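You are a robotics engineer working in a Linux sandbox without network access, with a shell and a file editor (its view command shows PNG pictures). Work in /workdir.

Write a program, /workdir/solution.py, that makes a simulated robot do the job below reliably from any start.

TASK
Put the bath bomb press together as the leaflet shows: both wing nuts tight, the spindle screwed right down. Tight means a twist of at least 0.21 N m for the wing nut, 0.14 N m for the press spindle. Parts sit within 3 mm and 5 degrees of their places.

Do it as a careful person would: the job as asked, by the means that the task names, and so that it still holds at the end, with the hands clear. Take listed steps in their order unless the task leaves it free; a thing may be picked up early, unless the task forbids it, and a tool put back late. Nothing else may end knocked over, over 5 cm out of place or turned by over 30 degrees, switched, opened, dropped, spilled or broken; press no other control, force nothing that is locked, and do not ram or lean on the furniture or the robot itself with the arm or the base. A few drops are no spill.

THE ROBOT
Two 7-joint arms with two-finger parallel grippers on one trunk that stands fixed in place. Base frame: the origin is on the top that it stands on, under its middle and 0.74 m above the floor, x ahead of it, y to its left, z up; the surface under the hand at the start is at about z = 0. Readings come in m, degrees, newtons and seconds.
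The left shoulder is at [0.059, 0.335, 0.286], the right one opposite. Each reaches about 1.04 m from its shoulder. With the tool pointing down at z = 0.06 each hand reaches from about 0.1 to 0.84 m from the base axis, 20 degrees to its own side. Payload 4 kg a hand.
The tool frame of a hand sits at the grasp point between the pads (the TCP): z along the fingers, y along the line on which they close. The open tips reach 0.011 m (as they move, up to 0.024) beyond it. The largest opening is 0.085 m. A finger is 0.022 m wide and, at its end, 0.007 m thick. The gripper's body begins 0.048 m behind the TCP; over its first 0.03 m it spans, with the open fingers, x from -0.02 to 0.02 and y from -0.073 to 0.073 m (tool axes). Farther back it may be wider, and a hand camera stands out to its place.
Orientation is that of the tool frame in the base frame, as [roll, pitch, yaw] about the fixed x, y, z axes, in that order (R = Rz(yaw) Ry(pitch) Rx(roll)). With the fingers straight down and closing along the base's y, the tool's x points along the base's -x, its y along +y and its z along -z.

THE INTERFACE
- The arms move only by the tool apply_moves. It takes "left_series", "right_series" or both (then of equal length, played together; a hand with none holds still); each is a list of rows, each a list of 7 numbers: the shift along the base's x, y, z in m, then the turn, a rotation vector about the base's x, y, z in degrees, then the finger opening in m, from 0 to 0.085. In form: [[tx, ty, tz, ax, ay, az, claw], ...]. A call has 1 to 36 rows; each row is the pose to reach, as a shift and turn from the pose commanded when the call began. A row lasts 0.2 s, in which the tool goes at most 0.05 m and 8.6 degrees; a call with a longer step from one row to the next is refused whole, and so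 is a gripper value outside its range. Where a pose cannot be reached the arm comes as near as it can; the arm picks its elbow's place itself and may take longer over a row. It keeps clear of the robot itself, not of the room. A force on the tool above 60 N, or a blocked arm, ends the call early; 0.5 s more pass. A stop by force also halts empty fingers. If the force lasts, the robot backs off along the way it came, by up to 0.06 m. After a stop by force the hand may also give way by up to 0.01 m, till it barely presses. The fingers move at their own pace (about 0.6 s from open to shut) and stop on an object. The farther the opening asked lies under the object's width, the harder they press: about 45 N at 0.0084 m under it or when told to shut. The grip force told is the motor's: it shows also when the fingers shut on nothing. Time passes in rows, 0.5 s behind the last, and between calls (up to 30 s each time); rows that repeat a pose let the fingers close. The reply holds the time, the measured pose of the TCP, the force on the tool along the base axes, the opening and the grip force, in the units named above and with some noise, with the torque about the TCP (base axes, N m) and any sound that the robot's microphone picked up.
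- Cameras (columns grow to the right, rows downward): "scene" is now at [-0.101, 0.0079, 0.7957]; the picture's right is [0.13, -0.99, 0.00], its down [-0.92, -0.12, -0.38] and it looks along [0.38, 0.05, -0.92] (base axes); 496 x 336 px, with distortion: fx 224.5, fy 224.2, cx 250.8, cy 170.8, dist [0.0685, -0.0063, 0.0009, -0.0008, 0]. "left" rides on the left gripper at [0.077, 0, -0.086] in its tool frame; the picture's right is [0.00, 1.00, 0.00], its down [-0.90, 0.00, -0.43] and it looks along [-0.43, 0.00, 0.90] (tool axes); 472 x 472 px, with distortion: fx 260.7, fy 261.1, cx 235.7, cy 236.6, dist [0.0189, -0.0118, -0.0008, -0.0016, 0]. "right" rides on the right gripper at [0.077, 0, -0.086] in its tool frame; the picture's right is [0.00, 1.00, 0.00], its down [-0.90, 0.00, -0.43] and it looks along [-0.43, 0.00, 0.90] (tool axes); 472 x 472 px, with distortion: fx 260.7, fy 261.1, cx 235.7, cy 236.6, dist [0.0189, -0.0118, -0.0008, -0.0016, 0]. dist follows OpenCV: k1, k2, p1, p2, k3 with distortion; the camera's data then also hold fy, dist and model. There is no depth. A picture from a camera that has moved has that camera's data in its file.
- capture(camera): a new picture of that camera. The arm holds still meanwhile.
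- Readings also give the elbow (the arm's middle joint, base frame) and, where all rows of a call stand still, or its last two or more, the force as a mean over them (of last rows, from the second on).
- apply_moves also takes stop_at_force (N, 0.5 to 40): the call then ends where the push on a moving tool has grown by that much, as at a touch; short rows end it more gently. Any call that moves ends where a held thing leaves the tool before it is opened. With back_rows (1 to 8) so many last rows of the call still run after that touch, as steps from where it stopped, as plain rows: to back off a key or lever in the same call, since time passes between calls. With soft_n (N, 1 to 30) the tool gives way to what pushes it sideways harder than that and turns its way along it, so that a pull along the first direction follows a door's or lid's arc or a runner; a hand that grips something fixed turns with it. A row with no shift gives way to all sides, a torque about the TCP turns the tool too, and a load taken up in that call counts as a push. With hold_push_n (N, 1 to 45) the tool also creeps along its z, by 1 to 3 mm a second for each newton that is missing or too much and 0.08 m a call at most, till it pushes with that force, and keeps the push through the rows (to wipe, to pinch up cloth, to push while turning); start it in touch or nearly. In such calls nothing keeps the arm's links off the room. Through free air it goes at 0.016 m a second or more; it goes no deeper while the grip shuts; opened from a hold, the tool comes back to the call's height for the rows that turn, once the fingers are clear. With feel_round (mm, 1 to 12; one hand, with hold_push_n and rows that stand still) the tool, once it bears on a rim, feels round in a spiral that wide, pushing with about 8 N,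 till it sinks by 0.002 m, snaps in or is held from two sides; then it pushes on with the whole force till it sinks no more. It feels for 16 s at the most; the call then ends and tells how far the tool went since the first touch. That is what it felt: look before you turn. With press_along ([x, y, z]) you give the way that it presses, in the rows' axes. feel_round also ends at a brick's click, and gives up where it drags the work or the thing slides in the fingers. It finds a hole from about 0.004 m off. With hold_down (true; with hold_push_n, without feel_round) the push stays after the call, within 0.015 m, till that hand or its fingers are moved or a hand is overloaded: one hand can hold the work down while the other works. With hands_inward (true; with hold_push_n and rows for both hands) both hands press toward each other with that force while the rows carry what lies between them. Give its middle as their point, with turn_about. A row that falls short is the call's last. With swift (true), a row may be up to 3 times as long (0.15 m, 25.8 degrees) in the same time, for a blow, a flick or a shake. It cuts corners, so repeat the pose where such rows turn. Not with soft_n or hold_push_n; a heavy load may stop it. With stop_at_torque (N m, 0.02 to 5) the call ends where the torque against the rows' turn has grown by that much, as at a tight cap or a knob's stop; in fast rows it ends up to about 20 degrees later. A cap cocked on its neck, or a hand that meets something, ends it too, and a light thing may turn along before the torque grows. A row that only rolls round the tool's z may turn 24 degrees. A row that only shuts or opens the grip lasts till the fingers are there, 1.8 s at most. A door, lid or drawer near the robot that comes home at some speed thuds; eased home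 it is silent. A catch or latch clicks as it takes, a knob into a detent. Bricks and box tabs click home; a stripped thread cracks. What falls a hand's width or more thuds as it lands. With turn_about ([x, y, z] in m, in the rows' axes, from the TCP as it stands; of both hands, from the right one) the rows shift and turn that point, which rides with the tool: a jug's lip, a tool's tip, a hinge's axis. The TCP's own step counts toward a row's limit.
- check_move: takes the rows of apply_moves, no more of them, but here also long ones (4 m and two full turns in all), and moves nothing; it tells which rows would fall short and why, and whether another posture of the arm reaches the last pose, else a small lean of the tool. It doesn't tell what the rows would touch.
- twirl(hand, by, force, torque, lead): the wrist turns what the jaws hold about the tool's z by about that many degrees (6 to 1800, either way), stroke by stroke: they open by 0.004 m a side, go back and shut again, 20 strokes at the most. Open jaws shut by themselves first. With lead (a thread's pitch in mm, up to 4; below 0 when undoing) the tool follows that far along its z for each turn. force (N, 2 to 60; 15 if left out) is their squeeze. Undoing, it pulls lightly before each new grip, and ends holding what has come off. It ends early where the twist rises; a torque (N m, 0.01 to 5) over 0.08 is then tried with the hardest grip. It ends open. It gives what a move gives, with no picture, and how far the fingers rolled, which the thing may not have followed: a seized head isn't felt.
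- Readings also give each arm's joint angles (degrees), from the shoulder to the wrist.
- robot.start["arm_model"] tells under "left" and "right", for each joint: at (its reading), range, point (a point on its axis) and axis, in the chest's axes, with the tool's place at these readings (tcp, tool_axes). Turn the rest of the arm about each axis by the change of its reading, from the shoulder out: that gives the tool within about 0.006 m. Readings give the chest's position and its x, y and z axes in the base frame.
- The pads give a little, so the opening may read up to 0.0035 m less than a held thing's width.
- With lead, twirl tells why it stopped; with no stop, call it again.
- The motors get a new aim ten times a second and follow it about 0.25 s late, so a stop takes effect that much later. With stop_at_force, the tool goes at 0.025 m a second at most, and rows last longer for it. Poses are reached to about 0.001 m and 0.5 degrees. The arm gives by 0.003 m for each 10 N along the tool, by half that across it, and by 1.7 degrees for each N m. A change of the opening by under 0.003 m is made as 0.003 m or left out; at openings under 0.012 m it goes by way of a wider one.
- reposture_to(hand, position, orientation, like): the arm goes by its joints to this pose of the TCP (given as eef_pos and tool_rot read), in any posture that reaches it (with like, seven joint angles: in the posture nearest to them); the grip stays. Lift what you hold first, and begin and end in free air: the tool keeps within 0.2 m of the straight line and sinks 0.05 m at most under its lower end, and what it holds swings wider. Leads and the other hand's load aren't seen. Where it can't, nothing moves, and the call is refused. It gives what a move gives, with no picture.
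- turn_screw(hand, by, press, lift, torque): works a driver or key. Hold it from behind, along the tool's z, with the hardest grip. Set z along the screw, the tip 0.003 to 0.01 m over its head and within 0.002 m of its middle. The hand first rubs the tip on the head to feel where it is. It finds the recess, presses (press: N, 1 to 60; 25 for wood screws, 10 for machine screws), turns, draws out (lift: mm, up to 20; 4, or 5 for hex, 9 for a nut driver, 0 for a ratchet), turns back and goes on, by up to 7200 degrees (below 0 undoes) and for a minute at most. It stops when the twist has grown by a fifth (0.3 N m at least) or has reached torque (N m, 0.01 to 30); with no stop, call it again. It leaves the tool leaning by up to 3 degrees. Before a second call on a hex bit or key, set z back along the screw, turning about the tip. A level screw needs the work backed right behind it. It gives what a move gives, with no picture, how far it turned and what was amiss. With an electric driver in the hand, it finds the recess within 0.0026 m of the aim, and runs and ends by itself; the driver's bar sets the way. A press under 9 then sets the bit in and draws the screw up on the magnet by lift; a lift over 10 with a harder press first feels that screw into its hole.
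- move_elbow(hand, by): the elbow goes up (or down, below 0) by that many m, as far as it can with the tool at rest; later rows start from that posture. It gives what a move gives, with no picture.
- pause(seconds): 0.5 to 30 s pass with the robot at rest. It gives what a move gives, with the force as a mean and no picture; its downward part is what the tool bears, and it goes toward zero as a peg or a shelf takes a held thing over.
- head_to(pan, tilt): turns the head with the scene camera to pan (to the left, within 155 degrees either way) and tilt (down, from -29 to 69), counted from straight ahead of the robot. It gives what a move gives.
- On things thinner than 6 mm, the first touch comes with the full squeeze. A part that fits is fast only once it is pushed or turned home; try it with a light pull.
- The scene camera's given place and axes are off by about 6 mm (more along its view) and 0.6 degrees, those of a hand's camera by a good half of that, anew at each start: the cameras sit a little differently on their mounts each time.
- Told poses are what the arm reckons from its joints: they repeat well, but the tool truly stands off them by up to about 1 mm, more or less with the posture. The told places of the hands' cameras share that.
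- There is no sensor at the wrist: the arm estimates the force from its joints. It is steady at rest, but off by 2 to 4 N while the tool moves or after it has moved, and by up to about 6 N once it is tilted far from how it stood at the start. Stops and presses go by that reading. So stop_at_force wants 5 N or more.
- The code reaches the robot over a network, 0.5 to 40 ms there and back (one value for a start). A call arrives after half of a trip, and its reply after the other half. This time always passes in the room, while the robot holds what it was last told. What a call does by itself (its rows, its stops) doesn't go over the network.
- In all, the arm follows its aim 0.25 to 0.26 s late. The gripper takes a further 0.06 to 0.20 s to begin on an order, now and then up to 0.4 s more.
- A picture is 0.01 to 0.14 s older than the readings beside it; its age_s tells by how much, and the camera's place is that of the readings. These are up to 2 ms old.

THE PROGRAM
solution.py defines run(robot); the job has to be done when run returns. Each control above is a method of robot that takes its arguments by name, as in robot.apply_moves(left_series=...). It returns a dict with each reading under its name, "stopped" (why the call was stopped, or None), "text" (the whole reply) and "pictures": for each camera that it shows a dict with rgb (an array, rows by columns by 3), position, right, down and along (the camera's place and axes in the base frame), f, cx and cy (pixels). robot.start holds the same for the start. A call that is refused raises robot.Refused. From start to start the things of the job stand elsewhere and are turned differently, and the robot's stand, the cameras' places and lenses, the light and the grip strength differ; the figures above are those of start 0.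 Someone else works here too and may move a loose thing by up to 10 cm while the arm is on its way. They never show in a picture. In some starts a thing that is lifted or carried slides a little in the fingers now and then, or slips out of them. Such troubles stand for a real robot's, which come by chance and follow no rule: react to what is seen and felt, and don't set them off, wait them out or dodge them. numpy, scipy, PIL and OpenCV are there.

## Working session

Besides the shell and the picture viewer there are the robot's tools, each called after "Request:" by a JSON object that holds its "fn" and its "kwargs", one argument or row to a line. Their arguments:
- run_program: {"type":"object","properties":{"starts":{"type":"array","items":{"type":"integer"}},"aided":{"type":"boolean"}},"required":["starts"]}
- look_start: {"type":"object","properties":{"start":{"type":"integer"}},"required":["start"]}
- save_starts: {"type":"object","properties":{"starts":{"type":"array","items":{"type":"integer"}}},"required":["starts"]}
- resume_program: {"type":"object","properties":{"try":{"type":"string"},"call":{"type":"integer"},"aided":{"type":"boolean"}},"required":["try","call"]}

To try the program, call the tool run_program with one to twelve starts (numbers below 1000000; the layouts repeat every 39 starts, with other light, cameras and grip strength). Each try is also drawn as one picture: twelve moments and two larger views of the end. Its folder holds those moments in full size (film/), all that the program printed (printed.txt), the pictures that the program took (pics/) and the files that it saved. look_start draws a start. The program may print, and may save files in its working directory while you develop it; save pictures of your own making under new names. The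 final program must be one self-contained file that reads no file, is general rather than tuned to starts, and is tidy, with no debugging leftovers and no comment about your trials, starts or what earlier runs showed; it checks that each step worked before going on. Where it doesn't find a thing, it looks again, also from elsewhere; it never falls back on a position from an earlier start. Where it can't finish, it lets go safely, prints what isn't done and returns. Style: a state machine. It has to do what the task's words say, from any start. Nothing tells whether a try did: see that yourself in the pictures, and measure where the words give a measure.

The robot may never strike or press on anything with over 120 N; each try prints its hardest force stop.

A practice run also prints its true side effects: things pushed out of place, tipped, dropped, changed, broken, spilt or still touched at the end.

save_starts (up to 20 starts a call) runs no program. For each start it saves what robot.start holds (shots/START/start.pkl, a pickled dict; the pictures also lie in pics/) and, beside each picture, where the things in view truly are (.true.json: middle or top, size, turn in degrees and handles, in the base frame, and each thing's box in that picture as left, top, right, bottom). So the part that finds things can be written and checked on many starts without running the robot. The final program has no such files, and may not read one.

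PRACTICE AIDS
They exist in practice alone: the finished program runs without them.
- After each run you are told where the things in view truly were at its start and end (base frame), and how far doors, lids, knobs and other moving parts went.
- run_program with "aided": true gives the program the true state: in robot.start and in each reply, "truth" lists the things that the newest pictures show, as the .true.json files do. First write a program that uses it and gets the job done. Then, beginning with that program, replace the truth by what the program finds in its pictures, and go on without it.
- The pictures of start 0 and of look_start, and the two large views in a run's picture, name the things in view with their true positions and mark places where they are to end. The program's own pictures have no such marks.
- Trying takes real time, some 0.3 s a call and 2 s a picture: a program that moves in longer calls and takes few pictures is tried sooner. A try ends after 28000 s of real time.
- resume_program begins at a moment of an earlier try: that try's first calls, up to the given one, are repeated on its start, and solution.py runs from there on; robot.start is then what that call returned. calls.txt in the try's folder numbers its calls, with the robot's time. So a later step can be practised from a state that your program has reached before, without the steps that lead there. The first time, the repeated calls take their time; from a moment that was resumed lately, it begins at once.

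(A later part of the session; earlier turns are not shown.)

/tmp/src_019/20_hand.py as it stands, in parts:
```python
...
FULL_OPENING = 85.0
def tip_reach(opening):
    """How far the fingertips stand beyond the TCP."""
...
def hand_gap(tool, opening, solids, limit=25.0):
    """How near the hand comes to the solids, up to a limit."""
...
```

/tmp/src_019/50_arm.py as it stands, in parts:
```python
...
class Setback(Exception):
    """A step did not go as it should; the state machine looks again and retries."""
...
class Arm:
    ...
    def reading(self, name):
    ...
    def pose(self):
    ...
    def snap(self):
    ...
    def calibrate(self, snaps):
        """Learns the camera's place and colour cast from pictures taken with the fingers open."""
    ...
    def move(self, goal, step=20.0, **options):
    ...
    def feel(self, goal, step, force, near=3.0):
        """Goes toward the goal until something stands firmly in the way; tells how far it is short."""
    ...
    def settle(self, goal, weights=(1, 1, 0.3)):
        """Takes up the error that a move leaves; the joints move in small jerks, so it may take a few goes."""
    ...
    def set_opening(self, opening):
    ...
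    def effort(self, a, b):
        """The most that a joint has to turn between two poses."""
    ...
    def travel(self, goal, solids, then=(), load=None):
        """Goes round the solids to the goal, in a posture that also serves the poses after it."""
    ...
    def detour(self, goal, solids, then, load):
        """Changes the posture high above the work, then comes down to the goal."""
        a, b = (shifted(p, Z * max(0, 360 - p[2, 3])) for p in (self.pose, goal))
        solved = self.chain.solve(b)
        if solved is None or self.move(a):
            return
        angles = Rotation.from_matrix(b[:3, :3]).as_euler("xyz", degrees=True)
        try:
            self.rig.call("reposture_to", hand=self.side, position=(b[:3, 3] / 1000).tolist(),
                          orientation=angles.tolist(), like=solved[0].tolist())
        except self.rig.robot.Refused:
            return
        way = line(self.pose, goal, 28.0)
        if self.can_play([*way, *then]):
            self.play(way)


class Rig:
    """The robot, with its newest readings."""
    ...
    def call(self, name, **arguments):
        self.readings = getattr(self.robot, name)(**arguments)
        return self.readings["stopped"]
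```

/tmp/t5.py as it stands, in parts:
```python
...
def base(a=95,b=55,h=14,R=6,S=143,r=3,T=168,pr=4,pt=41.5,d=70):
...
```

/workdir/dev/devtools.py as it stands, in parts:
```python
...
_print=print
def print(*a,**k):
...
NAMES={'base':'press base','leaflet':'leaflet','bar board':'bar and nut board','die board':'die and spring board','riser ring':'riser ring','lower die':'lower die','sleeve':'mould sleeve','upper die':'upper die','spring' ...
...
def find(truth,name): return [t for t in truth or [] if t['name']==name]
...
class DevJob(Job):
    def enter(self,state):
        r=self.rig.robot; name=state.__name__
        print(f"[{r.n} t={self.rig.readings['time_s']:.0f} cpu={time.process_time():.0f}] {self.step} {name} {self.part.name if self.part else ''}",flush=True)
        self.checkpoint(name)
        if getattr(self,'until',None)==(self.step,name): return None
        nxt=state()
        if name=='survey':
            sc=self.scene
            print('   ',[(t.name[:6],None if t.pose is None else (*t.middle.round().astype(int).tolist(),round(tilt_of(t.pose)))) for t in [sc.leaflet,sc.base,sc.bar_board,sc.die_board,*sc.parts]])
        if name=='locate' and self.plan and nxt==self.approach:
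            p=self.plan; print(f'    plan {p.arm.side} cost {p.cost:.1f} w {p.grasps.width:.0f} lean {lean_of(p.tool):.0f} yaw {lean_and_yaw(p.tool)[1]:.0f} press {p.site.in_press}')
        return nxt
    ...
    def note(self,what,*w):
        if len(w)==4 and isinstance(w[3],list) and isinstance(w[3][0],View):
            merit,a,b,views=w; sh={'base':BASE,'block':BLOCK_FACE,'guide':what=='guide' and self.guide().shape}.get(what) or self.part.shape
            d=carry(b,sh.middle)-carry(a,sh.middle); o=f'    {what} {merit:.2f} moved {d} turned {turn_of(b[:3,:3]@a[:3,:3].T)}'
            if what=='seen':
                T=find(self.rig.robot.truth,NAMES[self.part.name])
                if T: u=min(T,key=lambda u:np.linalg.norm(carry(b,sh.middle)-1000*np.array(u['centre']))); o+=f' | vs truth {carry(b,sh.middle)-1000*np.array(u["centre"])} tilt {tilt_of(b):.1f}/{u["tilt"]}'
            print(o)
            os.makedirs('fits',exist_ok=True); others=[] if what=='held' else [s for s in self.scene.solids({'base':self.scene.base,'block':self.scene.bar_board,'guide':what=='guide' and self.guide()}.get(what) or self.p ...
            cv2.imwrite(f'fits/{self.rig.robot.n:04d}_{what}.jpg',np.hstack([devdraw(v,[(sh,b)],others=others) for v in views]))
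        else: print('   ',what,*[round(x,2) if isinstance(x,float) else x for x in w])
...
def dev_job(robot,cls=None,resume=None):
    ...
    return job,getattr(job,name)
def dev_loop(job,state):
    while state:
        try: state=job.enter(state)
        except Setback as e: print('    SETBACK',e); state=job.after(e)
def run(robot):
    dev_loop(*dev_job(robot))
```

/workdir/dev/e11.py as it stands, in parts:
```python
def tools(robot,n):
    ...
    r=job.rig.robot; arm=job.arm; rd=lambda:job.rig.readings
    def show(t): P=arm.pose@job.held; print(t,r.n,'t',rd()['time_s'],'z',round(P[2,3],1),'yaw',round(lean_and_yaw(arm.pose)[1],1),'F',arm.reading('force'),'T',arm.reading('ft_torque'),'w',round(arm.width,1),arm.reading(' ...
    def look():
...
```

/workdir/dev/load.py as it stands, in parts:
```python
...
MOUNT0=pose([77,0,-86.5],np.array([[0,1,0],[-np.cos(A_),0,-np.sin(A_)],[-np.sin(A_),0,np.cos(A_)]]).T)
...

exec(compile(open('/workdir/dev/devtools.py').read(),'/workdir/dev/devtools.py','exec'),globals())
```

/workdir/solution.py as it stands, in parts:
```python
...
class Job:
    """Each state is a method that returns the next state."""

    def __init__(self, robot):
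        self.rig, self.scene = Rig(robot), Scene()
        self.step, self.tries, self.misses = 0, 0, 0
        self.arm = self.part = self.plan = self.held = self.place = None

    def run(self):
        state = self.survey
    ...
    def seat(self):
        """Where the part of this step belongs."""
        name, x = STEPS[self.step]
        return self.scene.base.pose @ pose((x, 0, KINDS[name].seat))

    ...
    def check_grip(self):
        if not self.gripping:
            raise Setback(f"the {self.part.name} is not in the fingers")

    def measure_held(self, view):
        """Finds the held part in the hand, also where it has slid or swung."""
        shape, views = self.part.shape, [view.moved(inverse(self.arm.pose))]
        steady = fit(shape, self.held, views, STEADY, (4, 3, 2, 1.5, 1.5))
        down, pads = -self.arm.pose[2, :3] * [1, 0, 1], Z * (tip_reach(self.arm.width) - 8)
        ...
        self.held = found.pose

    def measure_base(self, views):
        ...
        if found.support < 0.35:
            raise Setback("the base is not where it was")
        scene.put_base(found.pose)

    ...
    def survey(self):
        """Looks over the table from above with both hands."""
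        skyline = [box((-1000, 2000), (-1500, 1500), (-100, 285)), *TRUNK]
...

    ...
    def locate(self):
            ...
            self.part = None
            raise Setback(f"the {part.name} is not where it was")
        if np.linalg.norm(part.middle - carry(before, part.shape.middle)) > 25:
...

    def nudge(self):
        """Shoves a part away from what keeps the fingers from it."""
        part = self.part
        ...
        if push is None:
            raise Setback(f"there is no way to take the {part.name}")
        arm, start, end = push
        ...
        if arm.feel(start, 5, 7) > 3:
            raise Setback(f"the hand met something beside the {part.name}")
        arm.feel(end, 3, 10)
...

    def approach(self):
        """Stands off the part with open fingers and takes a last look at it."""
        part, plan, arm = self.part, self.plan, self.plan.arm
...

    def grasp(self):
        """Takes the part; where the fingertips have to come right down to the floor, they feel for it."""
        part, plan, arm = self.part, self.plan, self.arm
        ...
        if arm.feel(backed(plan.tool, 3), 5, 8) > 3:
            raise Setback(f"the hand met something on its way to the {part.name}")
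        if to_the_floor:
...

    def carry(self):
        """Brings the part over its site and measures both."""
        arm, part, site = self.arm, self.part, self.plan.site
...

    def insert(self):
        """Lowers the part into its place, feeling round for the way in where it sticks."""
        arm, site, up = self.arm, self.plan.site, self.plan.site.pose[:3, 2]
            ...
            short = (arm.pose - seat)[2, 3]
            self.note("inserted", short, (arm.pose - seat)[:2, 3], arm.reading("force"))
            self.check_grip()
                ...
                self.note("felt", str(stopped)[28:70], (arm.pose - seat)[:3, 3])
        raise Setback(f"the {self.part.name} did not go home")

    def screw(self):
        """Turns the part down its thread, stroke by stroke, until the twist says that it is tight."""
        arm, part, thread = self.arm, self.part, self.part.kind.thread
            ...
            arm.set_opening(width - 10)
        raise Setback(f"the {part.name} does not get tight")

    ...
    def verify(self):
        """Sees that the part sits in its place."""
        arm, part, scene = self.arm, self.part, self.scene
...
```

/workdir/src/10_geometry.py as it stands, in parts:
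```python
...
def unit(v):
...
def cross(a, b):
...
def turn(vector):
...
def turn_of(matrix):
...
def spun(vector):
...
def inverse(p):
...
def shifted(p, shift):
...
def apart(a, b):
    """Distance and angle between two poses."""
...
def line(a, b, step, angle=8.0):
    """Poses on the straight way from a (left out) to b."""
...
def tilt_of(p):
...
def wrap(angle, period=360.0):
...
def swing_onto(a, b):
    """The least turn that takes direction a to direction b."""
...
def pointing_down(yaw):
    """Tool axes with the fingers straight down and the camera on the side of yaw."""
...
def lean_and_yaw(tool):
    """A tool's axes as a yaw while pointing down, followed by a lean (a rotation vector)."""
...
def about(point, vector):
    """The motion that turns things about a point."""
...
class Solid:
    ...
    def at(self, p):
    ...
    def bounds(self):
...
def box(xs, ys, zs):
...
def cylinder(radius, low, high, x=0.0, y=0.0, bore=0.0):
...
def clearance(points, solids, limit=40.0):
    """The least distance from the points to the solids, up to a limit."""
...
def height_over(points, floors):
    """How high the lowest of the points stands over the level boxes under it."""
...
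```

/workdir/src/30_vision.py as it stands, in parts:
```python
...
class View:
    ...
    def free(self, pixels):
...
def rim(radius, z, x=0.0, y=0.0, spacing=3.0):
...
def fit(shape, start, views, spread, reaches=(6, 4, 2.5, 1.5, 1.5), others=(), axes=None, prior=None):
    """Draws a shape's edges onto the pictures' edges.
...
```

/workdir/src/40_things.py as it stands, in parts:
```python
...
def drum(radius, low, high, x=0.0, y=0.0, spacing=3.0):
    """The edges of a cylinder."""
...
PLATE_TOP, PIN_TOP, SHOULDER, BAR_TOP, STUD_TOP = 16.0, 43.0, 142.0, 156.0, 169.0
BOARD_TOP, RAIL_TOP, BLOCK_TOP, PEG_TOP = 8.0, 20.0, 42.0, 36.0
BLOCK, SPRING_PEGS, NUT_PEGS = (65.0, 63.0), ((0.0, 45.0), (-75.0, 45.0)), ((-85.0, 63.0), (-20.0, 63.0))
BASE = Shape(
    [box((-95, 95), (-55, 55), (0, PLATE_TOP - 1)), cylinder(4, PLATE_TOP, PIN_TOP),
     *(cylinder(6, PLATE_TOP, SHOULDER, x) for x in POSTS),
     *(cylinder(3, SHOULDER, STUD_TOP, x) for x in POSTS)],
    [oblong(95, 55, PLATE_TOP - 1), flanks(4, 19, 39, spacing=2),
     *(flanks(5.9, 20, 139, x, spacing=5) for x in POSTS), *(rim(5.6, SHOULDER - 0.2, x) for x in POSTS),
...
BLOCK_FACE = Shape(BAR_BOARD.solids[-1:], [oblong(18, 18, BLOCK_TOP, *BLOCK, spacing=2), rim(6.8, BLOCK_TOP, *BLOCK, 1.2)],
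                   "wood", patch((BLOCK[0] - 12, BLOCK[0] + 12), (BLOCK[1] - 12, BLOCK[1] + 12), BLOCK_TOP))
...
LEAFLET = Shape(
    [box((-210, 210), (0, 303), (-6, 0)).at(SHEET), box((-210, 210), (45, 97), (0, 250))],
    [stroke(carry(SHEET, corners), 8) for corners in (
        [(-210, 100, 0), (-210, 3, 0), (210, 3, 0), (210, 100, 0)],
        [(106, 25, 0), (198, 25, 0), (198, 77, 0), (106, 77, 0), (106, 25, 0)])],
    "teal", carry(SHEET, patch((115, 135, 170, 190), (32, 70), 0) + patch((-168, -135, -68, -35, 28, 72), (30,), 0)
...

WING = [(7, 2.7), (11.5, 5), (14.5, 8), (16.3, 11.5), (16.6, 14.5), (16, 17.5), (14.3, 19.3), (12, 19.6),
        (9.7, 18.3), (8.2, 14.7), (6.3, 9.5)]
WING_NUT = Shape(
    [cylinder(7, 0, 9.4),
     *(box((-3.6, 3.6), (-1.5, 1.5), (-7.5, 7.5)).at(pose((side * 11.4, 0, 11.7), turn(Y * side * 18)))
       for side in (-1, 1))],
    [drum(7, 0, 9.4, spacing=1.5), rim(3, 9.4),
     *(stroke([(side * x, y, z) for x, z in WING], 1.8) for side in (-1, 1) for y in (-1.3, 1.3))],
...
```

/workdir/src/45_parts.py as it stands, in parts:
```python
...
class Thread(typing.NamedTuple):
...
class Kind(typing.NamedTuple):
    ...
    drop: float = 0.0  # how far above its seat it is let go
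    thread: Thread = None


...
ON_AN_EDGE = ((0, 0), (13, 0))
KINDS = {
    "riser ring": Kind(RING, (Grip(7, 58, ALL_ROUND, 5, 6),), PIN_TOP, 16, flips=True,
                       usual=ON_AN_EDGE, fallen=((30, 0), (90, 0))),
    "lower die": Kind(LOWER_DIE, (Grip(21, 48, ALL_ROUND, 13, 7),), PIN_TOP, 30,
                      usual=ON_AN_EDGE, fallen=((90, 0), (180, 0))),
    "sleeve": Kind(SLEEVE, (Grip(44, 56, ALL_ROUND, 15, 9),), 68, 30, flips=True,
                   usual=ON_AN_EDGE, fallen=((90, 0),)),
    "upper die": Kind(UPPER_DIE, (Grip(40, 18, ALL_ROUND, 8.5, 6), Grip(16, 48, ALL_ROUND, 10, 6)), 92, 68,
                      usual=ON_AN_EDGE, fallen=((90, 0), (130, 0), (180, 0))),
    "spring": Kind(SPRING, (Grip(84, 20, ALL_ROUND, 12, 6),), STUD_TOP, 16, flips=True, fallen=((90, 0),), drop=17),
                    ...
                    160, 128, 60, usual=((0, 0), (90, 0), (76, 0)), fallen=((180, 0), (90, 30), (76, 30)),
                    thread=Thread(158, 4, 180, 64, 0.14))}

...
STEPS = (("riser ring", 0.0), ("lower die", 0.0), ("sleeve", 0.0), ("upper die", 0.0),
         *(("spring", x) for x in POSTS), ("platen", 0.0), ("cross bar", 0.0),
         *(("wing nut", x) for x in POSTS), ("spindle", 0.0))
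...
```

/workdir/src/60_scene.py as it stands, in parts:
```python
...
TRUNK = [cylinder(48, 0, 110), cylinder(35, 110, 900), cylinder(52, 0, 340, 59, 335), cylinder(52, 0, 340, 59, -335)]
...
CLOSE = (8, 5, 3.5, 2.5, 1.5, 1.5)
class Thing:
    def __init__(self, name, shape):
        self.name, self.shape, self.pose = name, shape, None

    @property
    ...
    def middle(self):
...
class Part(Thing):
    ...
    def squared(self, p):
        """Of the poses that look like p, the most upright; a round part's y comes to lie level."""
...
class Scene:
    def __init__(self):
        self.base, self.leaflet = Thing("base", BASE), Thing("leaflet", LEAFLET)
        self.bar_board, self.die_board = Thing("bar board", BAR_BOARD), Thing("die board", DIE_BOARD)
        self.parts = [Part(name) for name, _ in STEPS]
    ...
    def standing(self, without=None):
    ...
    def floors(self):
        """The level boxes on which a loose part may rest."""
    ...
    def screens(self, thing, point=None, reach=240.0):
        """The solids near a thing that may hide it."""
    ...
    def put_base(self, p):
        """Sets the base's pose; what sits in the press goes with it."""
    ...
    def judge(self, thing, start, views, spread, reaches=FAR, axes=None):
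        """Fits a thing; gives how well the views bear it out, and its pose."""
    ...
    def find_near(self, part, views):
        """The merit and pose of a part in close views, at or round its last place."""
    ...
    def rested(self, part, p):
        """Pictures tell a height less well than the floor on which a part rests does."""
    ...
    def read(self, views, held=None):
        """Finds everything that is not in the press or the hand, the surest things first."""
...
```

```bash
cd /workdir && cat > src/70_plans.py <<'E'
# ---------------------------------------------------------------- planning grasps

LEAST_GAP = 3.5
MOST_LEAN = 62.0
STANDOFF = 75.0


class Site(typing.NamedTuple):
    """Where a part may be set down: poses in the frame of a thing, each with a cost."""
    anchor: Thing
    places: list
    costs: np.ndarray = 0.0
    depth: float = 0.0  # how far the part slides down into its place
    lean: float = MOST_LEAN  # how far the hand may lean there
    stroke: float = 0.0  # how far it must be able to turn the part clockwise there
    in_press: bool = False

    def least_costs(self, held):
        leans = np.degrees(np.arccos(np.clip(-np.array(self.places)[:, 2, :3] @ held[2, :3], -1, 1)))
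        return self.costs + lean_cost(leans) + 100 * (leans > self.lean)


class Grasps(typing.NamedTuple):
    """Tool poses that take a part in the same way."""
    cost: float
    width: float
    spare: float  # how far the tool may be raised
    pose: np.ndarray  # the part's
    tools: list


class Plan(typing.NamedTuple):
    cost: float
    arm: Arm
    grasps: Grasps
    tool: np.ndarray
    opening: float
    site: Site

    @property
    def held(self):
        return inverse(self.tool) @ self.grasps.pose


def backed(tool, distance):
    return tool @ pose(-Z * distance)


def lean_of(tool):
    return 180 - tilt_of(tool)


def lean_cost(lean):
    return lean / 6 + (lean / 30) ** 2


def set_on(shape, spot, lie):
    """The pose in which a shape, turned as lie, rests on a level spot with its middle over it."""
    return spot @ shifted(lie, -np.r_[carry(lie, shape.middle)[:2], carry(lie, shape.skin)[:, 2].min()])


def spins(p, step):
    return [p @ spun(Z * spin) for spin in np.arange(0, 360, step)]


def crowding(arm, tools, opening, solids):
    """A cost for how tight it is for the hand and the joints at the poses, the last the deepest."""
    slack = arm.slack(tools, solids)
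    if slack < 0:
        return math.inf
    gap = 18.0
    for tool in (shifted(tools[-1], 10 * Z), *tools[:-1]):
        gap = hand_gap(tool, opening, solids, gap)
        if gap < LEAST_GAP:
            return math.inf
    if hand_gap(tools[-1], opening, solids, LEAST_GAP) < LEAST_GAP - 0.1:
        return math.inf
    return ((18 - gap) / 6) ** 2 + (max(0.0, 25 - slack) / 14) ** 2


def berths(arm, held, width, site, solids, indifference=0.0):
    """The cost and index of each place of a site at which the hand has room, the cheapest first."""
    places = [site.anchor.pose @ place for place in site.places]
    tools, now = [place @ inverse(held) for place in places], arm.pose
    queue = [(cost + (3 - np.trace(tool[:3, :3] @ now[:3, :3].T)) / 7, index, False)
             for index, (cost, tool) in enumerate(zip(site.least_costs(held), tools))]
    heapq.heapify(queue)
    while queue:
        cost, index, checked = heapq.heappop(queue)
        if checked:
            yield cost + indifference, index
            continue
        tool = tools[index]
        above = shifted(tool, Z * (site.depth + 45))
        way = [above, shifted(tool, Z * (site.depth / 2 + 10)), backed(tool, 35), tool]
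        if site.stroke:
            way = [*(about(places[index][:3, 3], -Z * by) @ tool for by in np.linspace(site.stroke, 0, 7)[:-1]), above, tool]
        cost += crowding(arm, way, width + 10, solids) if lean_of(tool) < site.lean + 25 else math.inf
        if cost < math.inf:
            heapq.heappush(queue, (cost - indifference, index, True))


def pick_poses(part, p, grip, pitch):
    """Tool poses that take a part at pose p from above or from a slant, with level fingers if it lies."""
    lying = 45 < tilt_of(p) < 135
    for yaw in (0, 180) if lying and not part.kind.period else grip.yaws:
        tool = p @ grip.tool(yaw, pitch)
        if abs(tool[2, 1]) < 0.45:
            if lying:
                level = swing_onto(tool[:3, 1], unit(tool[:3, 1] * [1, 1, 0]))
                lower = abs(tool[2, 1]) * grip.width / 2
                tool = shifted(about(carry(p, Z * grip.height), turn_of(level)) @ tool, -Z * lower)
            if lean_of(tool) < MOST_LEAN:
                yield tool


def pinches(tips, across, width):
    """The two upright tool poses whose fingertips close on a point along a direction."""
    yaw = math.degrees(math.atan2(across[1], across[0]))
    return [backed(pose(tips, pointing_down(yaw + side)), tip_reach(width)) for side in (90, -90)]


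def is_lying_nut(name, p):
    return name == "wing nut" and tilt_of(p) > 45


def true_grasps(part):
    """Grasps that leave a part's fitting faces free."""
    if is_lying_nut(part.name, part.pose):
        a, b = carry(part.pose, WING_TIPS)
        width, upward = math.hypot(*(a - b)[:2]), unit(part.pose[:3, 2] * [1, 1, 0])
        for cost, offset in enumerate((4.0, 1.0, 6.5, -4.0)):
            for tool in pinches(np.r_[(a + b)[:2] / 2, min(a[2], b[2]) - 5] + upward * offset, a - b, width):
                yield Grasps(cost, width, 3.0, part.pose, [tool])
        return
    poses = [part.pose]
    if part.kind.flips and tilt_of(part.pose) > 60:
        poses.append(part.pose @ about(part.shape.middle, X * 180))
    for p, (rank, grip), pitch in itertools.product(poses, enumerate(part.kind.grips), np.arange(-172.5, 181, 7.5)):
        tools = list(pick_poses(part, p, grip, pitch))
        if tools:
            yield Grasps(2 * rank + lean_cost(min(map(lean_of, tools))), grip.width, grip.spare, p, tools)


def hub_grasps(part):
    """Grasps on the two faces of a lying nut's hub, over its wings."""
    hub, upward = carry(part.pose, Z * HUB / 2), unit(part.pose[:3, 2] * [1, 1, 0])
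    for offset in (0, 3.5, -3.5, 7, -7):
        yield Grasps(abs(offset) / 4, HUB, 4.5, part.pose, pinches(hub + cross(Z, upward) * offset - Z, upward, HUB))


def rough_grasps(part):
    """Grasps from above across any two facing sides of a part, good for moving it as it lies."""
    for yaw, offset in itertools.product(range(0, 180, 15), range(-30, 31, 5)):
        frame = pose(part.middle, pointing_down(yaw)) @ pose(X * offset)
        points = carry(inverse(frame) @ part.pose, part.shape.skin)
        points = points[np.abs(points[:, 0]) < 11.5]
        if len(points) < len(part.shape.skin) / 12:
            continue
        low, high = points[:, 1].min(), points[:, 1].max()
        a, b = points[points[:, 1] < low + 1.2], points[points[:, 1] > high - 1.2]
        askew = np.maximum(np.maximum(a.min(0) - b.max(0), b.min(0) - a.max(0)), 0)[::2].max() / (high - low)
        on_edge = min(a[:, 0].max(), b[:, 0].max(), -a[:, 0].min(), -b[:, 0].min()) < -8
        if 8 < high - low < 66 and askew < 0.3 and not on_edge:
            tips = max(a[:, 2].min(), b[:, 2].min()) + 10
            for lean in (0, 12, -12):
                tool = backed(frame @ pose((0, (low + high) / 2, tips), turn(Y * lean)), tip_reach(high - low))
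                yield Grasps(abs(offset) / 6 + 15 * askew + lean_cost(abs(lean)), high - low, 8, part.pose,
                             [tool, tool @ spun(Z * 180)])


def best_pick(arm, shape, grasps, solids):
    """Of tool poses round a part, the one with the most room: its cost, itself and the opening."""
    best, own = (math.inf, None, None), shape.at(grasps.pose)
    for tool in sorted(grasps.tools, key=lambda tool: apart(tool, arm.pose)[1]):
        least, raised = apart(tool, arm.pose)[1] / 400, 0.0
        if least >= best[0] or arm.slack([tool]) < 0:
            continue
        while raised <= grasps.spare:
            lack = LEAST_GAP - min(hand_gap(shifted(tool, Z * raised), grasps.width, solids, LEAST_GAP),
                                   hand_gap(shifted(tool, Z * raised), grasps.width + 5.5, own, LEAST_GAP + 1) - 0.6)
            if lack < 0.05:
                break
            raised += max(lack, 0.2)
        else:
            continue
        tool = shifted(tool, Z * raised)
        way = [shifted(tool, 60 * Z), backed(tool, STANDOFF), backed(tool, 40), tool]
        for extra, room in ((0.0, 16), (1.5, 9), (4.0, 5.5)):
            cost = least + extra + 6 * raised / grasps.spare
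            if cost < best[0]:
                cost += crowding(arm, way, grasps.width + room, solids)
                best = min(best, (cost, tool, grasps.width + room), key=lambda b: b[0])
    return best


def plan_grasp(arms, part, choices, site, solids):
    """The cheapest of the grasps that also lets the part be set down at the site; or None."""
    options = []
    for grasps in choices:
        at_site = min(site.least_costs(inverse(tool) @ grasps.pose).min() for tool in grasps.tools[:3])
        for arm in arms if at_site < 100 else ():
            far = max(0.0, np.linalg.norm((part.middle - arm.chain.shoulder)[:2]) - 400) / 80
            options.append((grasps.cost + far, at_site, arm, grasps))
    best = Plan(math.inf, *[None] * 5)
    for least, at_site, arm, grasps in sorted(options, key=lambda option: option[0] + option[1]):
        if least + at_site + 2 >= best.cost:
            break
        cost, tool, opening = best_pick(arm, part.shape, grasps, solids)
        if least + cost + at_site + 1 < best.cost:
            cost += next(berths(arm, inverse(tool) @ grasps.pose, grasps.width, site, solids, 2.0), [math.inf])[0]
            best = min(best, Plan(least + cost, arm, grasps, tool, opening, site), key=lambda plan: plan.cost)
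    return best if best.cost < 100 else None


def plan_push(arms, part, solids):
    """An arm and two poses between which its shut fingers shove a part to where it has more room; or None."""
    skin, options = carry(part.pose, part.shape.skin), []
    upright = [solid for solid in solids if solid.bounds[5] > skin[:, 2].min() + 2.5]
    for yaw, length in itertools.product(range(0, 360, 20), (25, 45)):
        way = turn(Z * yaw) @ X
        gaps = [clearance(skin + way * length * share, upright) for share in (0, 0.3, 0.6, 1)]
        if min(gaps[1:]) >= min(gaps[0], 2) and gaps[-1] > 8:
            options.append((length / 5 - gaps[-1], yaw, length, way))
    for _, yaw, length, way in sorted(options, key=lambda option: option[0]):
        ahead, aside = (skin - part.middle) @ way, (skin - part.middle) @ cross(Z, way)
        for height in np.arange(skin[:, 2].min() + 2, skin[:, 2].max() - 3):
            touched = (np.abs(aside) < 9) & (skin[:, 2] > height + 2)
            if not touched.any():
                break
            tips = part.middle * [1, 1, 0] + Z * height + way * (ahead[touched].min() - 7.5)
            for arm, spin, lean in itertools.product(arms, (90, -90), (0, 15, -15)):
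                tool = backed(pose(tips, pointing_down(yaw + spin) @ turn(Y * lean)), tip_reach(0) + abs(lean) / 5)
                start, end = shifted(tool, -way * 5), shifted(tool, way * length)
                way_in = [shifted(start, 70 * Z), start]
                if (min(hand_gap(p, 0, solids) for p in (start, tool, end)) >= LEAST_GAP + 1
                        and crowding(arm, way_in, 0, solids + part.solids) < math.inf and arm.slack([start, end]) >= 0):
                    return arm, start, end
    return None


def in_sight(arm, tool, point, solids):
    eye = carry(tool, arm.mount[:3, 3])
    return clearance(np.linspace(eye, point + 30 * unit(eye - point), 20), solids, 8) > 5


def lookouts(arm, point, solids):
    """Poses from which the hand's camera sees a point, each from another side."""
    options, sights = [], []
    for yaw, lean, distance in itertools.product(range(0, 360, 30), (0, 20, -20, 40, -40), (85, 125, 180)):
        tool = backed(pose(point, pointing_down(yaw) @ turn(Y * lean)), distance)
        options.append((distance / 30 + abs(lean) / 15, tool))

    def serves(tool):
        sight = unit(carry(tool, arm.mount[:3, 3]) - point)
        return (all(sight @ other < 0.87 for other in sights) and arm.slack([tool], solids) > 3
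                and hand_gap(tool, FULL_OPENING, solids) > 20 and in_sight(arm, tool, point, solids))

    while True:
        options.sort(key=lambda option: option[0] + arm.effort(arm.pose, option[1]) / 90)
        tool = next((tool for _, tool in options if serves(tool)), None)
        if tool is None:
            return
        sights.append(unit(carry(tool, arm.mount[:3, 3]) - point))
        yield tool


def vantage(arm, tool, point, opening, solids, load=None):
    """A pose from which the camera sees a point from another side than it does from the given one."""
    for lift, swing in itertools.product((0, 40, 90, 150), (65, -65, 40, -40, 100, -100)):
        p = shifted(about(point, Z * swing) @ tool, Z * lift)
        if (arm.slack([p, tool], solids) >= 0 and hand_gap(p, opening, solids) >= 15
                and in_sight(arm, p, point, solids) and (load is None or clearance(carry(p, load), solids) > 10)):
            return p
    return shifted(tool, 70 * Z)


def free_spots(scene, part, near, arm):
    """Places on the bare table between the boards' ends, with room round them and in easy reach."""
    across = [thing.middle[1] for thing in (scene.bar_board, scene.base, scene.die_board) if thing.pose is not None]
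    grid = np.stack(np.meshgrid(np.arange(160, 540, 20), np.arange(min(across) - 170, max(across) + 140, 20), [4.0]),
                    -1).reshape(-1, 3)
    room = np.min([solid.distance(grid) for solid in [*scene.standing(part), scene.wall]], 0)
    reach = np.linalg.norm((grid - arm.chain.shoulder)[:, :2], axis=1)
    merit = np.minimum(room, 70) - np.linalg.norm(grid - near, axis=1) / 8 - np.maximum(320 - reach, 0)
    merit[(room < part.shape.radius + 14) | (reach < 285) | (reach > 600)] = -math.inf
    spots = []
    while len(spots) < 3 and merit.max() > -math.inf:
        spots.append(grid[merit.argmax()] * [1, 1, 0])
        merit[np.linalg.norm(grid - spots[-1], axis=1) < 80] = -math.inf
    return spots


# ---------------------------------------------------------------- where parts are set down

def press_site(scene, kind, x):
    """A part's place in the press; for a screw, where its thread starts."""
    height = kind.thread.start if kind.thread else kind.seat + kind.drop
    site = Site(scene.base, spins(pose((x, 0, height)), kind.period or 20), depth=kind.entry - height, in_press=True)
    if kind.thread:
        return site._replace(places=spins(pose((x, 0, height)), 15), lean=4, stroke=kind.thread.stroke)
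    return site


def stand_site(scene, part, spots):
    """Where a part is stood up, to be taken anew from above.

    The spindle goes into its block. A nut goes onto the cross bar, where the hand can lie level;
    set down at a slant, it rocks upright.
    """
    if part.name == "spindle" and scene.bar_board.pose is not None:
        return Site(scene.bar_board, spins(pose((*BLOCK, BLOCK_TOP - 32)), 20), depth=32)
    if part.name == "wing nut":
        ways = [(set_on(WING_NUT, spot, spun(X * slant)), (slant / 9) ** 2)
                for x in (-37, -30, 30, 37) for spot in spins(pose((x, 0, BAR_TOP)), 15) for slant in (0, 12, -12, 24, -24)]
        return Site(scene.base, [place for place, _ in ways], np.array([cost for _, cost in ways]), lean=98)
    places = [place for spot in spots for place in spins(pose(spot), part.kind.period or 20)]
    return Site(scene.table, places) if places and part.name != "spindle" else None


def table_site(scene, part, p, spots):
    """Where a part at pose p is laid clear: as it lies, but a nut flat and what is upside down on its side."""
    lies = [pose(axes=p[:3, :3])]
    if is_lying_nut(part.name, p):
        lies = spins(spun(X * 87), 180)
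    elif tilt_of(p) > 150:
        lies += spins(spun(X * 90), 30)
    places = [set_on(part.shape, turned, lie) for spot in spots for turned in spins(pose(spot), 30) for lie in lies]
    costs = np.array([np.linalg.norm(place[:3, 3] - p[:3, 3]) / 60 + 40 * (tilt_of(place) > 150) for place in places])
    return Site(scene.table, places, costs) if places else None
E
python3 - <<'E'
def sub(f,a,b,n=1):
    s=open(f).read(); assert a in s,(f,a); open(f,'w').write(s.replace(a,b,n))
sub('src/40_things.py','''WING = [(7, 2.7)''','''HUB, WING_TIPS = 9.4, ((-16.6, 0, 14.5), (16.6, 0, 14.5))
WING = [(7, 2.7)''')
sub('src/40_things.py','cylinder(7, 0, 9.4)','cylinder(7, 0, HUB)')
sub('src/40_things.py','[drum(7, 0, 9.4, spacing=1.5), rim(3, 9.4),','[drum(7, 0, HUB, spacing=1.5), rim(3, HUB),')
sub('src/60_scene.py','''    def __init__(self, name, shape):
        self.name, self.shape, self.pose = name, shape, None
''','''    def __init__(self, name, shape, p=None):
        self.name, self.shape, self.pose = name, shape, p
''')
sub('src/60_scene.py','''        self.base, self.leaflet = Thing("base", BASE), Thing("leaflet", LEAFLET)
''','''        self.table = Thing("table", None, pose())
        self.base, self.leaflet = Thing("base", BASE), Thing("leaflet", LEAFLET)
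''')
sub('src/50_arm.py','''        self.readings = getattr(self.robot, name)(**arguments)
        return self.readings["stopped"]''','''        try:
            self.readings = getattr(self.robot, name)(**arguments)
        except self.robot.Refused as refusal:
            raise Setback(f"{name} was refused: {refusal}") from refusal
        return self.readings["stopped"]''')
sub('src/50_arm.py','''        try:
            self.rig.call("reposture_to", hand=self.side, position=(b[:3, 3] / 1000).tolist(),
                          orientation=angles.tolist(), like=solved[0].tolist())
        except self.rig.robot.Refused:
            return
''','''        self.rig.call("reposture_to", hand=self.side, position=(b[:3, 3] / 1000).tolist(),
                      orientation=angles.tolist(), like=solved[0].tolist())
''')
E
cat > src/80_job.py <<'E'
# ---------------------------------------------------------------- the job, as a state machine

# How far a fit may stray: a part that sits firm in the hand, one that has slid, one in the press.
STEADY = (1.0, 0.3, 1.5, 0.4, 1.0, 0.4)
SLID = (4.0, 0.5, 4.0, 0.6, 6.0, 1.5)
IN_PRESS = (1.5, 1.5, 1.5, 1.0, 1.0, 1.0)

# Where a hand looks down from, for the left side: x, y and yaw. Each new survey takes the next round.
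ROUNDS = (((330, 410, 50), (360, 250, 0), (330, 90, -50), (300, 50, -140)),
          ((380, 470, 110), (390, 300, 60), (370, 140, 100), (340, -20, 20), (280, 120, -90)),
          ((330, 520, -20), (350, 340, -70), (380, 190, -120), (260, 60, -170), (250, -60, -60)))

MOST_STATES = 120  # for one step of the leaflet
MOST_TWIST = 0.6


class Job:
    """Each state is a method that returns the next state."""

    def __init__(self, robot):
        self.rig, self.scene = Rig(robot), Scene()
        self.step = self.states = self.surveys = self.misses = 0
        self.arm = self.part = self.plan = self.held = self.place = None
        self.merit, self.trouble = 0.0, "it took too many tries"

    def run(self):
        state = self.survey
        while state:
            self.states += 1
            if self.states > MOST_STATES and self.held is None:
                state = self.finish
            try:
                state = self.enter(state)
            except Setback as setback:
                self.note("SETBACK", setback)
                self.trouble = str(setback)
                state = self.recover if state != self.finish else None

    def enter(self, state):
        return state()

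    def note(self, *words):
        pass

    # -- moving and looking

    def obstacles(self, arm, without=None):
        return self.scene.solids(without) + self.rig.other(arm).solids

    def use(self, arm):
        """Makes an arm the working one and takes the other out of its way."""
        other = self.rig.other(arm)
        if apart(other.pose, other.home)[0] > 20:
            other.travel(other.home, self.obstacles(other))
        self.arm = arm

    def go(self, goal, then=()):
        load = None if self.held is None else carry(self.held, self.part.shape.skin)
        self.arm.travel(goal, self.obstacles(self.arm), then, load)

    def look(self, poses):
        views = []
        for p in poses:
            self.go(p)
            views.append(self.view())
        return views

    def view(self):
        """A view from the working hand; what it holds is measured anew in it."""
        view = self.arm.view()
        if self.held is not None:
            self.check_grip()
            self.measure_held(view)
            view.blinds += self.part.shape.at(self.arm.pose @ self.held)
        return view

    @property
    def holding(self):
        return self.held is not None and self.arm.width > self.arm.opening + 2.5

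    def check_grip(self):
        if not self.holding:
            raise Setback(f"the {self.part.name} is not in the fingers")

    def measure_held(self, view):
        """Finds the held part in the hand, also where it has slid or swung."""
        shape, views = self.part.shape, [view.moved(inverse(self.arm.pose))]
        steady = fit(shape, self.held, views, STEADY, (4, 3, 2, 1.5, 1.5))
        down, pads = -self.arm.pose[2, :3] * [1, 0, 1], Z * (tip_reach(self.arm.width) - 8)
        slid = max((fit(shape, shifted(about(pads, Y * swing) @ self.held, down * slide), views, SLID, (6, 4, 2.5, 1.5))
                    for slide in (0, 4, 8, 13) for swing in (0, 9, -9, 20, -20)), key=lambda found: found.support)
        found = slid if slid.support > 1.15 * steady.support + 0.03 else steady
        self.note("held", found.support, self.held, found.pose, views)
        if found.support > 0.3 * (1 - self.states / MOST_STATES):
            self.held = found.pose
        elif self.plan.site.anchor is not self.scene.table:
            raise Setback(f"the {self.part.name} does not lie in the fingers as it should")

    def measure_base(self, views):
        scene = self.scene
        found = fit(BASE, scene.base.pose, views, (3, 3, 1.5, 0.15, 0.15, 1.5), (6, 4, 2.5, 1.5, 1.5),
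                    scene.screens(scene.base))
        self.note("base", found.support, scene.base.pose, found.pose, views)
        if found.support < 0.3:
            self.base_lost = True
            raise Setback("the base is not where it was")
        scene.put_base(found.pose)

    def measure_site(self, views, place):
        """Where the views put a place of the site, lined up with what guides the part there."""
        scene, site = self.scene, self.plan.site
        if site.anchor is scene.bar_board:
            found = fit(BLOCK_FACE, site.anchor.pose, views, (3, 3, 1.5, 0.3, 0.3, 1), CLOSE)
            self.note("block", found.support, site.anchor.pose, found.pose, views)
            site.anchor.pose = found.pose
        elif site.anchor is scene.base:
            self.measure_base(views)
        place = site.anchor.pose @ place
        if site.in_press and self.part.kind.guide:
            guide = scene.part(self.part.kind.guide)
            found = fit(guide.shape, guide.pose, views, (1, 1, 0.5, 0.3, 0.3, 0.3), (2.5, 1.5, 1.5), scene.screens(guide))
            self.note("guide", found.support, guide.pose, found.pose, views)
            guide.pose = found.pose
            top = carry(guide.pose, Z * guide.shape.skin[:, 2].max())
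            place[:2, 3] += (top - carry(place, Z * site.depth))[:2]
        return place

    # -- planning

    @property
    def seat(self):
        """Where the part of this step belongs."""
        name, x = STEPS[self.step]
        return self.scene.base.pose @ pose((x, 0, KINDS[name].seat))

    def on_thread(self, part):
        x, y, z = (inverse(self.seat) @ part.pose)[:3, 3]
        thread = part.kind.thread
        return bool(thread) and math.hypot(x, y) < 2.5 and -3 < z < thread.start - part.kind.seat + 2 and tilt_of(part.pose) < 8

    def spots(self, near, arms):
        return [spot for arm in arms for spot in free_spots(self.scene, self.part, near, arm)]

    def plan_onward(self, part):
        """Plans to take a part to the press or else to stand it up; or None."""
        scene, solids, grasps = self.scene, self.scene.solids(self.part), list(true_grasps(part))
        site = press_site(scene, part.kind, STEPS[self.step][1])
        if self.on_thread(part):
            site = site._replace(anchor=scene.table, places=[part.pose], depth=0)
        plan = plan_grasp(self.rig.arms, part, grasps, site, solids)
        if plan or self.on_thread(part):
            return plan
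        site = stand_site(scene, part, self.spots(part.middle, self.rig.arms))
        return site and plan_grasp(self.rig.arms, part, grasps, site, solids)

    def plan_aside(self):
        """Plans to lay the part on the bare table, if possible so that it can go onward from there; or None."""
        part, solids = self.part, self.scene.solids(self.part)
        site = table_site(self.scene, part, part.pose, self.spots(part.middle, self.rig.arms))
        grasps = [*true_grasps(part), *(hub_grasps if is_lying_nut(part.name, part.pose) else rough_grasps)(part)]
        plan = site and plan_grasp(self.rig.arms, part, grasps, site, solids)
        if plan:
            laid = copy.copy(part)
            for _, index in itertools.islice(berths(plan.arm, plan.held, plan.grasps.width, site, solids, 2.0), 60):
                laid.pose = part.squared(site.places[index])
                if self.plan_onward(laid):
                    site.costs[index] -= 30
                    break
        return plan

    # -- states

    def survey(self):
        """Looks over the table from above with both hands."""
        rig, views = self.rig, []
        skyline = [box((-1000, 2000), (-1500, 1500), (-100, 285)), *TRUNK]
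        for arm in sorted(rig.arms, key=lambda arm: -arm.outward * arm.pose[1, 3]):
            arm.move(shifted(arm.pose, Z * max(0.0, 330 - arm.pose[2, 3])), 40)
            if arm is not self.arm or self.held is None:
                arm.opening = FULL_OPENING
            arm.travel(arm.home, skyline + rig.other(arm).solids)
        stations = ROUNDS[self.surveys % len(ROUNDS)]
        self.surveys += 1
        for arm in rig.arms:
            if arm.opening == FULL_OPENING:
                snaps = []
                for x, y, yaw in stations:
                    arm.travel(pose((x, 20 + arm.outward * y, 330), pointing_down(arm.outward * yaw)),
                               skyline + rig.other(arm).solids)
                    snaps.append(arm.snap())
                arm.travel(arm.home, skyline + rig.other(arm).solids)
                if arm.mount is None:
                    arm.calibrate(snaps)
                views += map(arm.view, snaps)
        self.scene.read(views, self.part if self.held is not None else None)
        self.base_lost = False
        return self.choose if self.held is None else self.carry

    def choose(self):
        """Picks the part for the leaflet's next step."""
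        if self.step == len(STEPS):
            return self.finish
        name = STEPS[self.step][0]
        loose = [part for part in self.scene.parts if part.name == name and not part.in_press and part.pose is not None]
        if not loose or self.scene.base.pose is None:
            raise Setback(f"the {'base' if loose else name} is not in sight")
        self.part = min(loose, key=lambda part: (not self.on_thread(part), tilt_of(part.pose)))
        return self.locate

    def locate(self):
        """Looks at the part closely from several sides and plans how to take it."""
        part, before, views, found = self.part, self.part.middle, [], None
        plan = self.plan_onward(part)
        arms = sorted(self.rig.arms, key=lambda arm: (plan and arm is not plan.arm, abs(arm.home[1, 3] - before[1])))
        self.merit = 0.0
        for arm in arms * 2:
            if self.merit > 0.33 or len(views) > 3:
                break
            self.use(arm)
            arm.opening = max(arm.opening, 60)
            views += self.look(itertools.islice(lookouts(arm, before, self.obstacles(arm, part)), 2))
            if len(views) > 1:
                self.merit, found = self.scene.find_near(part, views)
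                self.note("seen", self.merit, part.pose, found, views)
        if self.merit < 0.2:
            raise Setback(f"the {part.name} is not where it was")
        part.pose = found
        if np.linalg.norm(part.middle - before) > 25:
            return self.locate
        self.plan = self.plan_onward(part) or self.plan_aside()
        return self.approach if self.plan else self.nudge

    def nudge(self):
        """Shoves a part away from what keeps the fingers from it."""
        part = self.part
        push = plan_push(self.rig.arms, part, self.scene.solids(part))
        if push is None:
            raise Setback(f"there is no way to take the {part.name}")
        arm, start, end = push
        self.use(arm)
        arm.opening = 0.0
        self.go(shifted(start, 45 * Z), [start, end])
        arm.set_opening(0)
        if arm.feel(start, 5, 7) > 3:
            raise Setback(f"the hand met something beside the {part.name}")
        arm.feel(end, 3, 10)
        part.pose = shifted(part.pose, (arm.pose - start)[:3, 3] * [0.85, 0.85, 0])
        arm.move(shifted(arm.pose, unit((start - end)[:3, 3]) * 3), 3)
        arm.move(shifted(arm.pose, 45 * Z), 10)
        return self.locate

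    def approach(self):
        """Stands off the part with open fingers and takes a last look at it."""
        part, plan = self.part, self.plan
        self.use(plan.arm)
        plan.arm.opening = plan.opening
        self.go(backed(plan.tool, STANDOFF), [plan.tool])
        view = self.view()
        merit, p = self.scene.judge(part, plan.grasps.pose, [view], (2, 2, 0.2, 0.1, 0.1, 0.3), (3, 2, 1.5))
        self.note("seen", merit, plan.grasps.pose, p, [view])
        if merit < 0.35 * self.merit:
            return self.locate
        shift = (p - plan.grasps.pose)[:3, 3] * [1, 1, 0]
        part.pose = shifted(plan.grasps.pose, shift)
        self.plan = plan._replace(tool=shifted(plan.tool, shift), grasps=plan.grasps._replace(pose=part.pose))
        return self.grasp

    def grasp(self):
        """Takes the part; where the fingertips have to come right down to the floor, they feel for it."""
        part, plan, arm = self.part, self.plan, self.arm
        width, held = plan.grasps.width, plan.held
        arm.move(backed(plan.tool, 40), 12)
        if arm.feel(backed(plan.tool, 3), 5, 8) > 3:
            raise Setback(f"the hand met something on its way to the {part.name}")
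        if is_lying_nut(part.name, part.pose) and width > HUB and hand_gap(plan.tool, width, self.scene.floors()) < LEAST_GAP + 0.5:
            arm.feel(shifted(plan.tool, -Z * 4), 1.2, 6, 8)
        else:
            arm.feel(plan.tool, 3, 8)
            held = shifted(held, ((inverse(arm.pose) @ part.pose) - held)[:3, 3] * [1, 0, 1])
        self.note("at", (arm.pose - plan.tool)[:3, 3])
        arm.set_opening(width - 10)
        self.note("gripped", arm.width, arm.reading("grasp_force"), arm.reading("force"))
        if not -6 < arm.width - width < (3 if width > HUB else 12):
            arm.set_opening(plan.opening)
            arm.move(backed(arm.pose, 30), 8)
            return self.locate
        self.held, self.misses = held, 0
        if self.on_thread(part):
            self.place = part.pose
            return self.screw
        part.pose = None
        arm.move(shifted(arm.pose, Z * (38 if part.name in ("spring", "spindle") else 18)), 6)
        self.check_grip()
        return self.carry

    def carry(self):
        """Brings the part over its site and measures both."""
        arm, site, views = self.arm, self.plan.site, []
        solids = self.obstacles(arm)
        index = next(berths(arm, self.held, self.plan.grasps.width, site, solids), (None, None))[1]
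        if index is None:
            raise Setback(f"there is no way to set the {self.part.name} down")
        above = shifted(site.anchor.pose @ site.places[index], Z * (site.depth + 14))
        if site.anchor is not self.scene.table:
            views += self.look([vantage(arm, shifted(above @ inverse(self.held), 20 * Z), above[:3, 3] - 14 * Z,
                                        arm.width, solids, carry(self.held, self.part.shape.skin))])
        self.go(above @ inverse(self.held), [shifted(above @ inverse(self.held), -Z * (site.depth + 14))])
        self.place = self.measure_site([*views, self.view()], site.places[index])
        return self.insert

    def insert(self):
        """Lowers the part into its place, feeling round for the way in where it sticks."""
        arm, site, up = self.arm, self.plan.site, self.plan.site.anchor.pose[:3, 2]
        seat = self.place @ inverse(self.held)
        hover = shifted(seat, up * (site.depth + 3))
        arm.move(hover, 8)
        if site.depth:
            arm.settle(hover)
        beyond = (0 if self.part.kind.drop else 2.5) if site.depth else 2.5 if site.anchor is self.scene.base else 5
        rows = line(arm.pose, shifted(seat, up * max(site.depth - 6, 0)), 1.5)
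        for attempt in range(3):
            self.check_grip()
            arm.play(rows + line(rows[-1], shifted(seat, -up * beyond), 4.0), stop_at_force=11 if site.depth else 6)
            short = (arm.pose - seat)[2, 3]
            self.note("inserted", short, (arm.pose - seat)[:2, 3], arm.reading("force"))
            self.check_grip()
            if short < (3.2 if site.anchor is not self.scene.table else 8):
                return self.screw if site.stroke else self.release
            if site.depth and attempt < 2:
                arm.play([arm.pose] * 2, hold_push_n=9, feel_round=3, press_along=(-up).tolist())
                self.note("felt", (arm.pose - seat)[:3, 3])
            rows = [arm.pose]
        arm.move(shifted(arm.pose, up * (site.depth + 14 - short)), 6)
        raise Setback(f"the {self.part.name} did not go home")

    def screw(self):
        """Turns the part down its thread, stroke by stroke, until the twist says that it is tight."""
        arm, part, thread = self.arm, self.part, self.part.kind.thread
        axis, lead, width = self.seat[:3, 2], thread.pitch / 360, self.plan.grasps.width
        start, part.pose, self.held = self.place @ inverse(self.held), self.place, None
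        depth, turned, phase, stop = (part.pose - self.seat)[2, 3], 0.0, 0.0, 0.3

        def moved(angle, way):
            return pose(-axis * min(lead * way, depth + 0.5)) @ about(self.place[:3, 3], -axis * angle)

        while turned < depth / lead + 4 * 360:
            angles = np.linspace(phase, thread.stroke, 2 + int((thread.stroke - phase) / 9))[1:]
            arm.play([moved(angle, turned + angle - phase) @ start for angle in angles], stop_at_torque=stop)
            gained = wrap(lean_and_yaw(start)[1] - lean_and_yaw(arm.pose)[1] - 90) + 90 - phase
            turned, phase, twist = turned + gained, phase + gained, arm.twist
            part.pose = moved(phase, turned) @ self.place
            self.note("stroke", gained, depth - lead * turned, arm.width, arm.reading("force"))
            arm.set_opening(thread.opening)
            self.note("twist", twist - arm.twist)
            if twist - arm.twist > 1.2 * thread.tight + 0.05:
                part.pose = shifted(part.pose, Z * (self.seat - part.pose)[2, 3])
                arm.move(backed(arm.pose, 35), 8)
                return self.verify
            stop = stop + 0.05 if gained < 30 else 0.3
            if stop > MOST_TWIST:
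                break
            if phase > thread.stroke - 15:
                arm.play([moved(phase - back, turned) @ start for back in np.linspace(0, thread.stroke, 9)[1:]])
                phase -= thread.stroke
            arm.set_opening(width - 10)
            if abs(arm.width - width) > 8:
                break
        arm.set_opening(thread.opening)
        raise Setback(f"the {part.name} does not get tight")

    def release(self):
        arm, part, site = self.arm, self.part, self.plan.site
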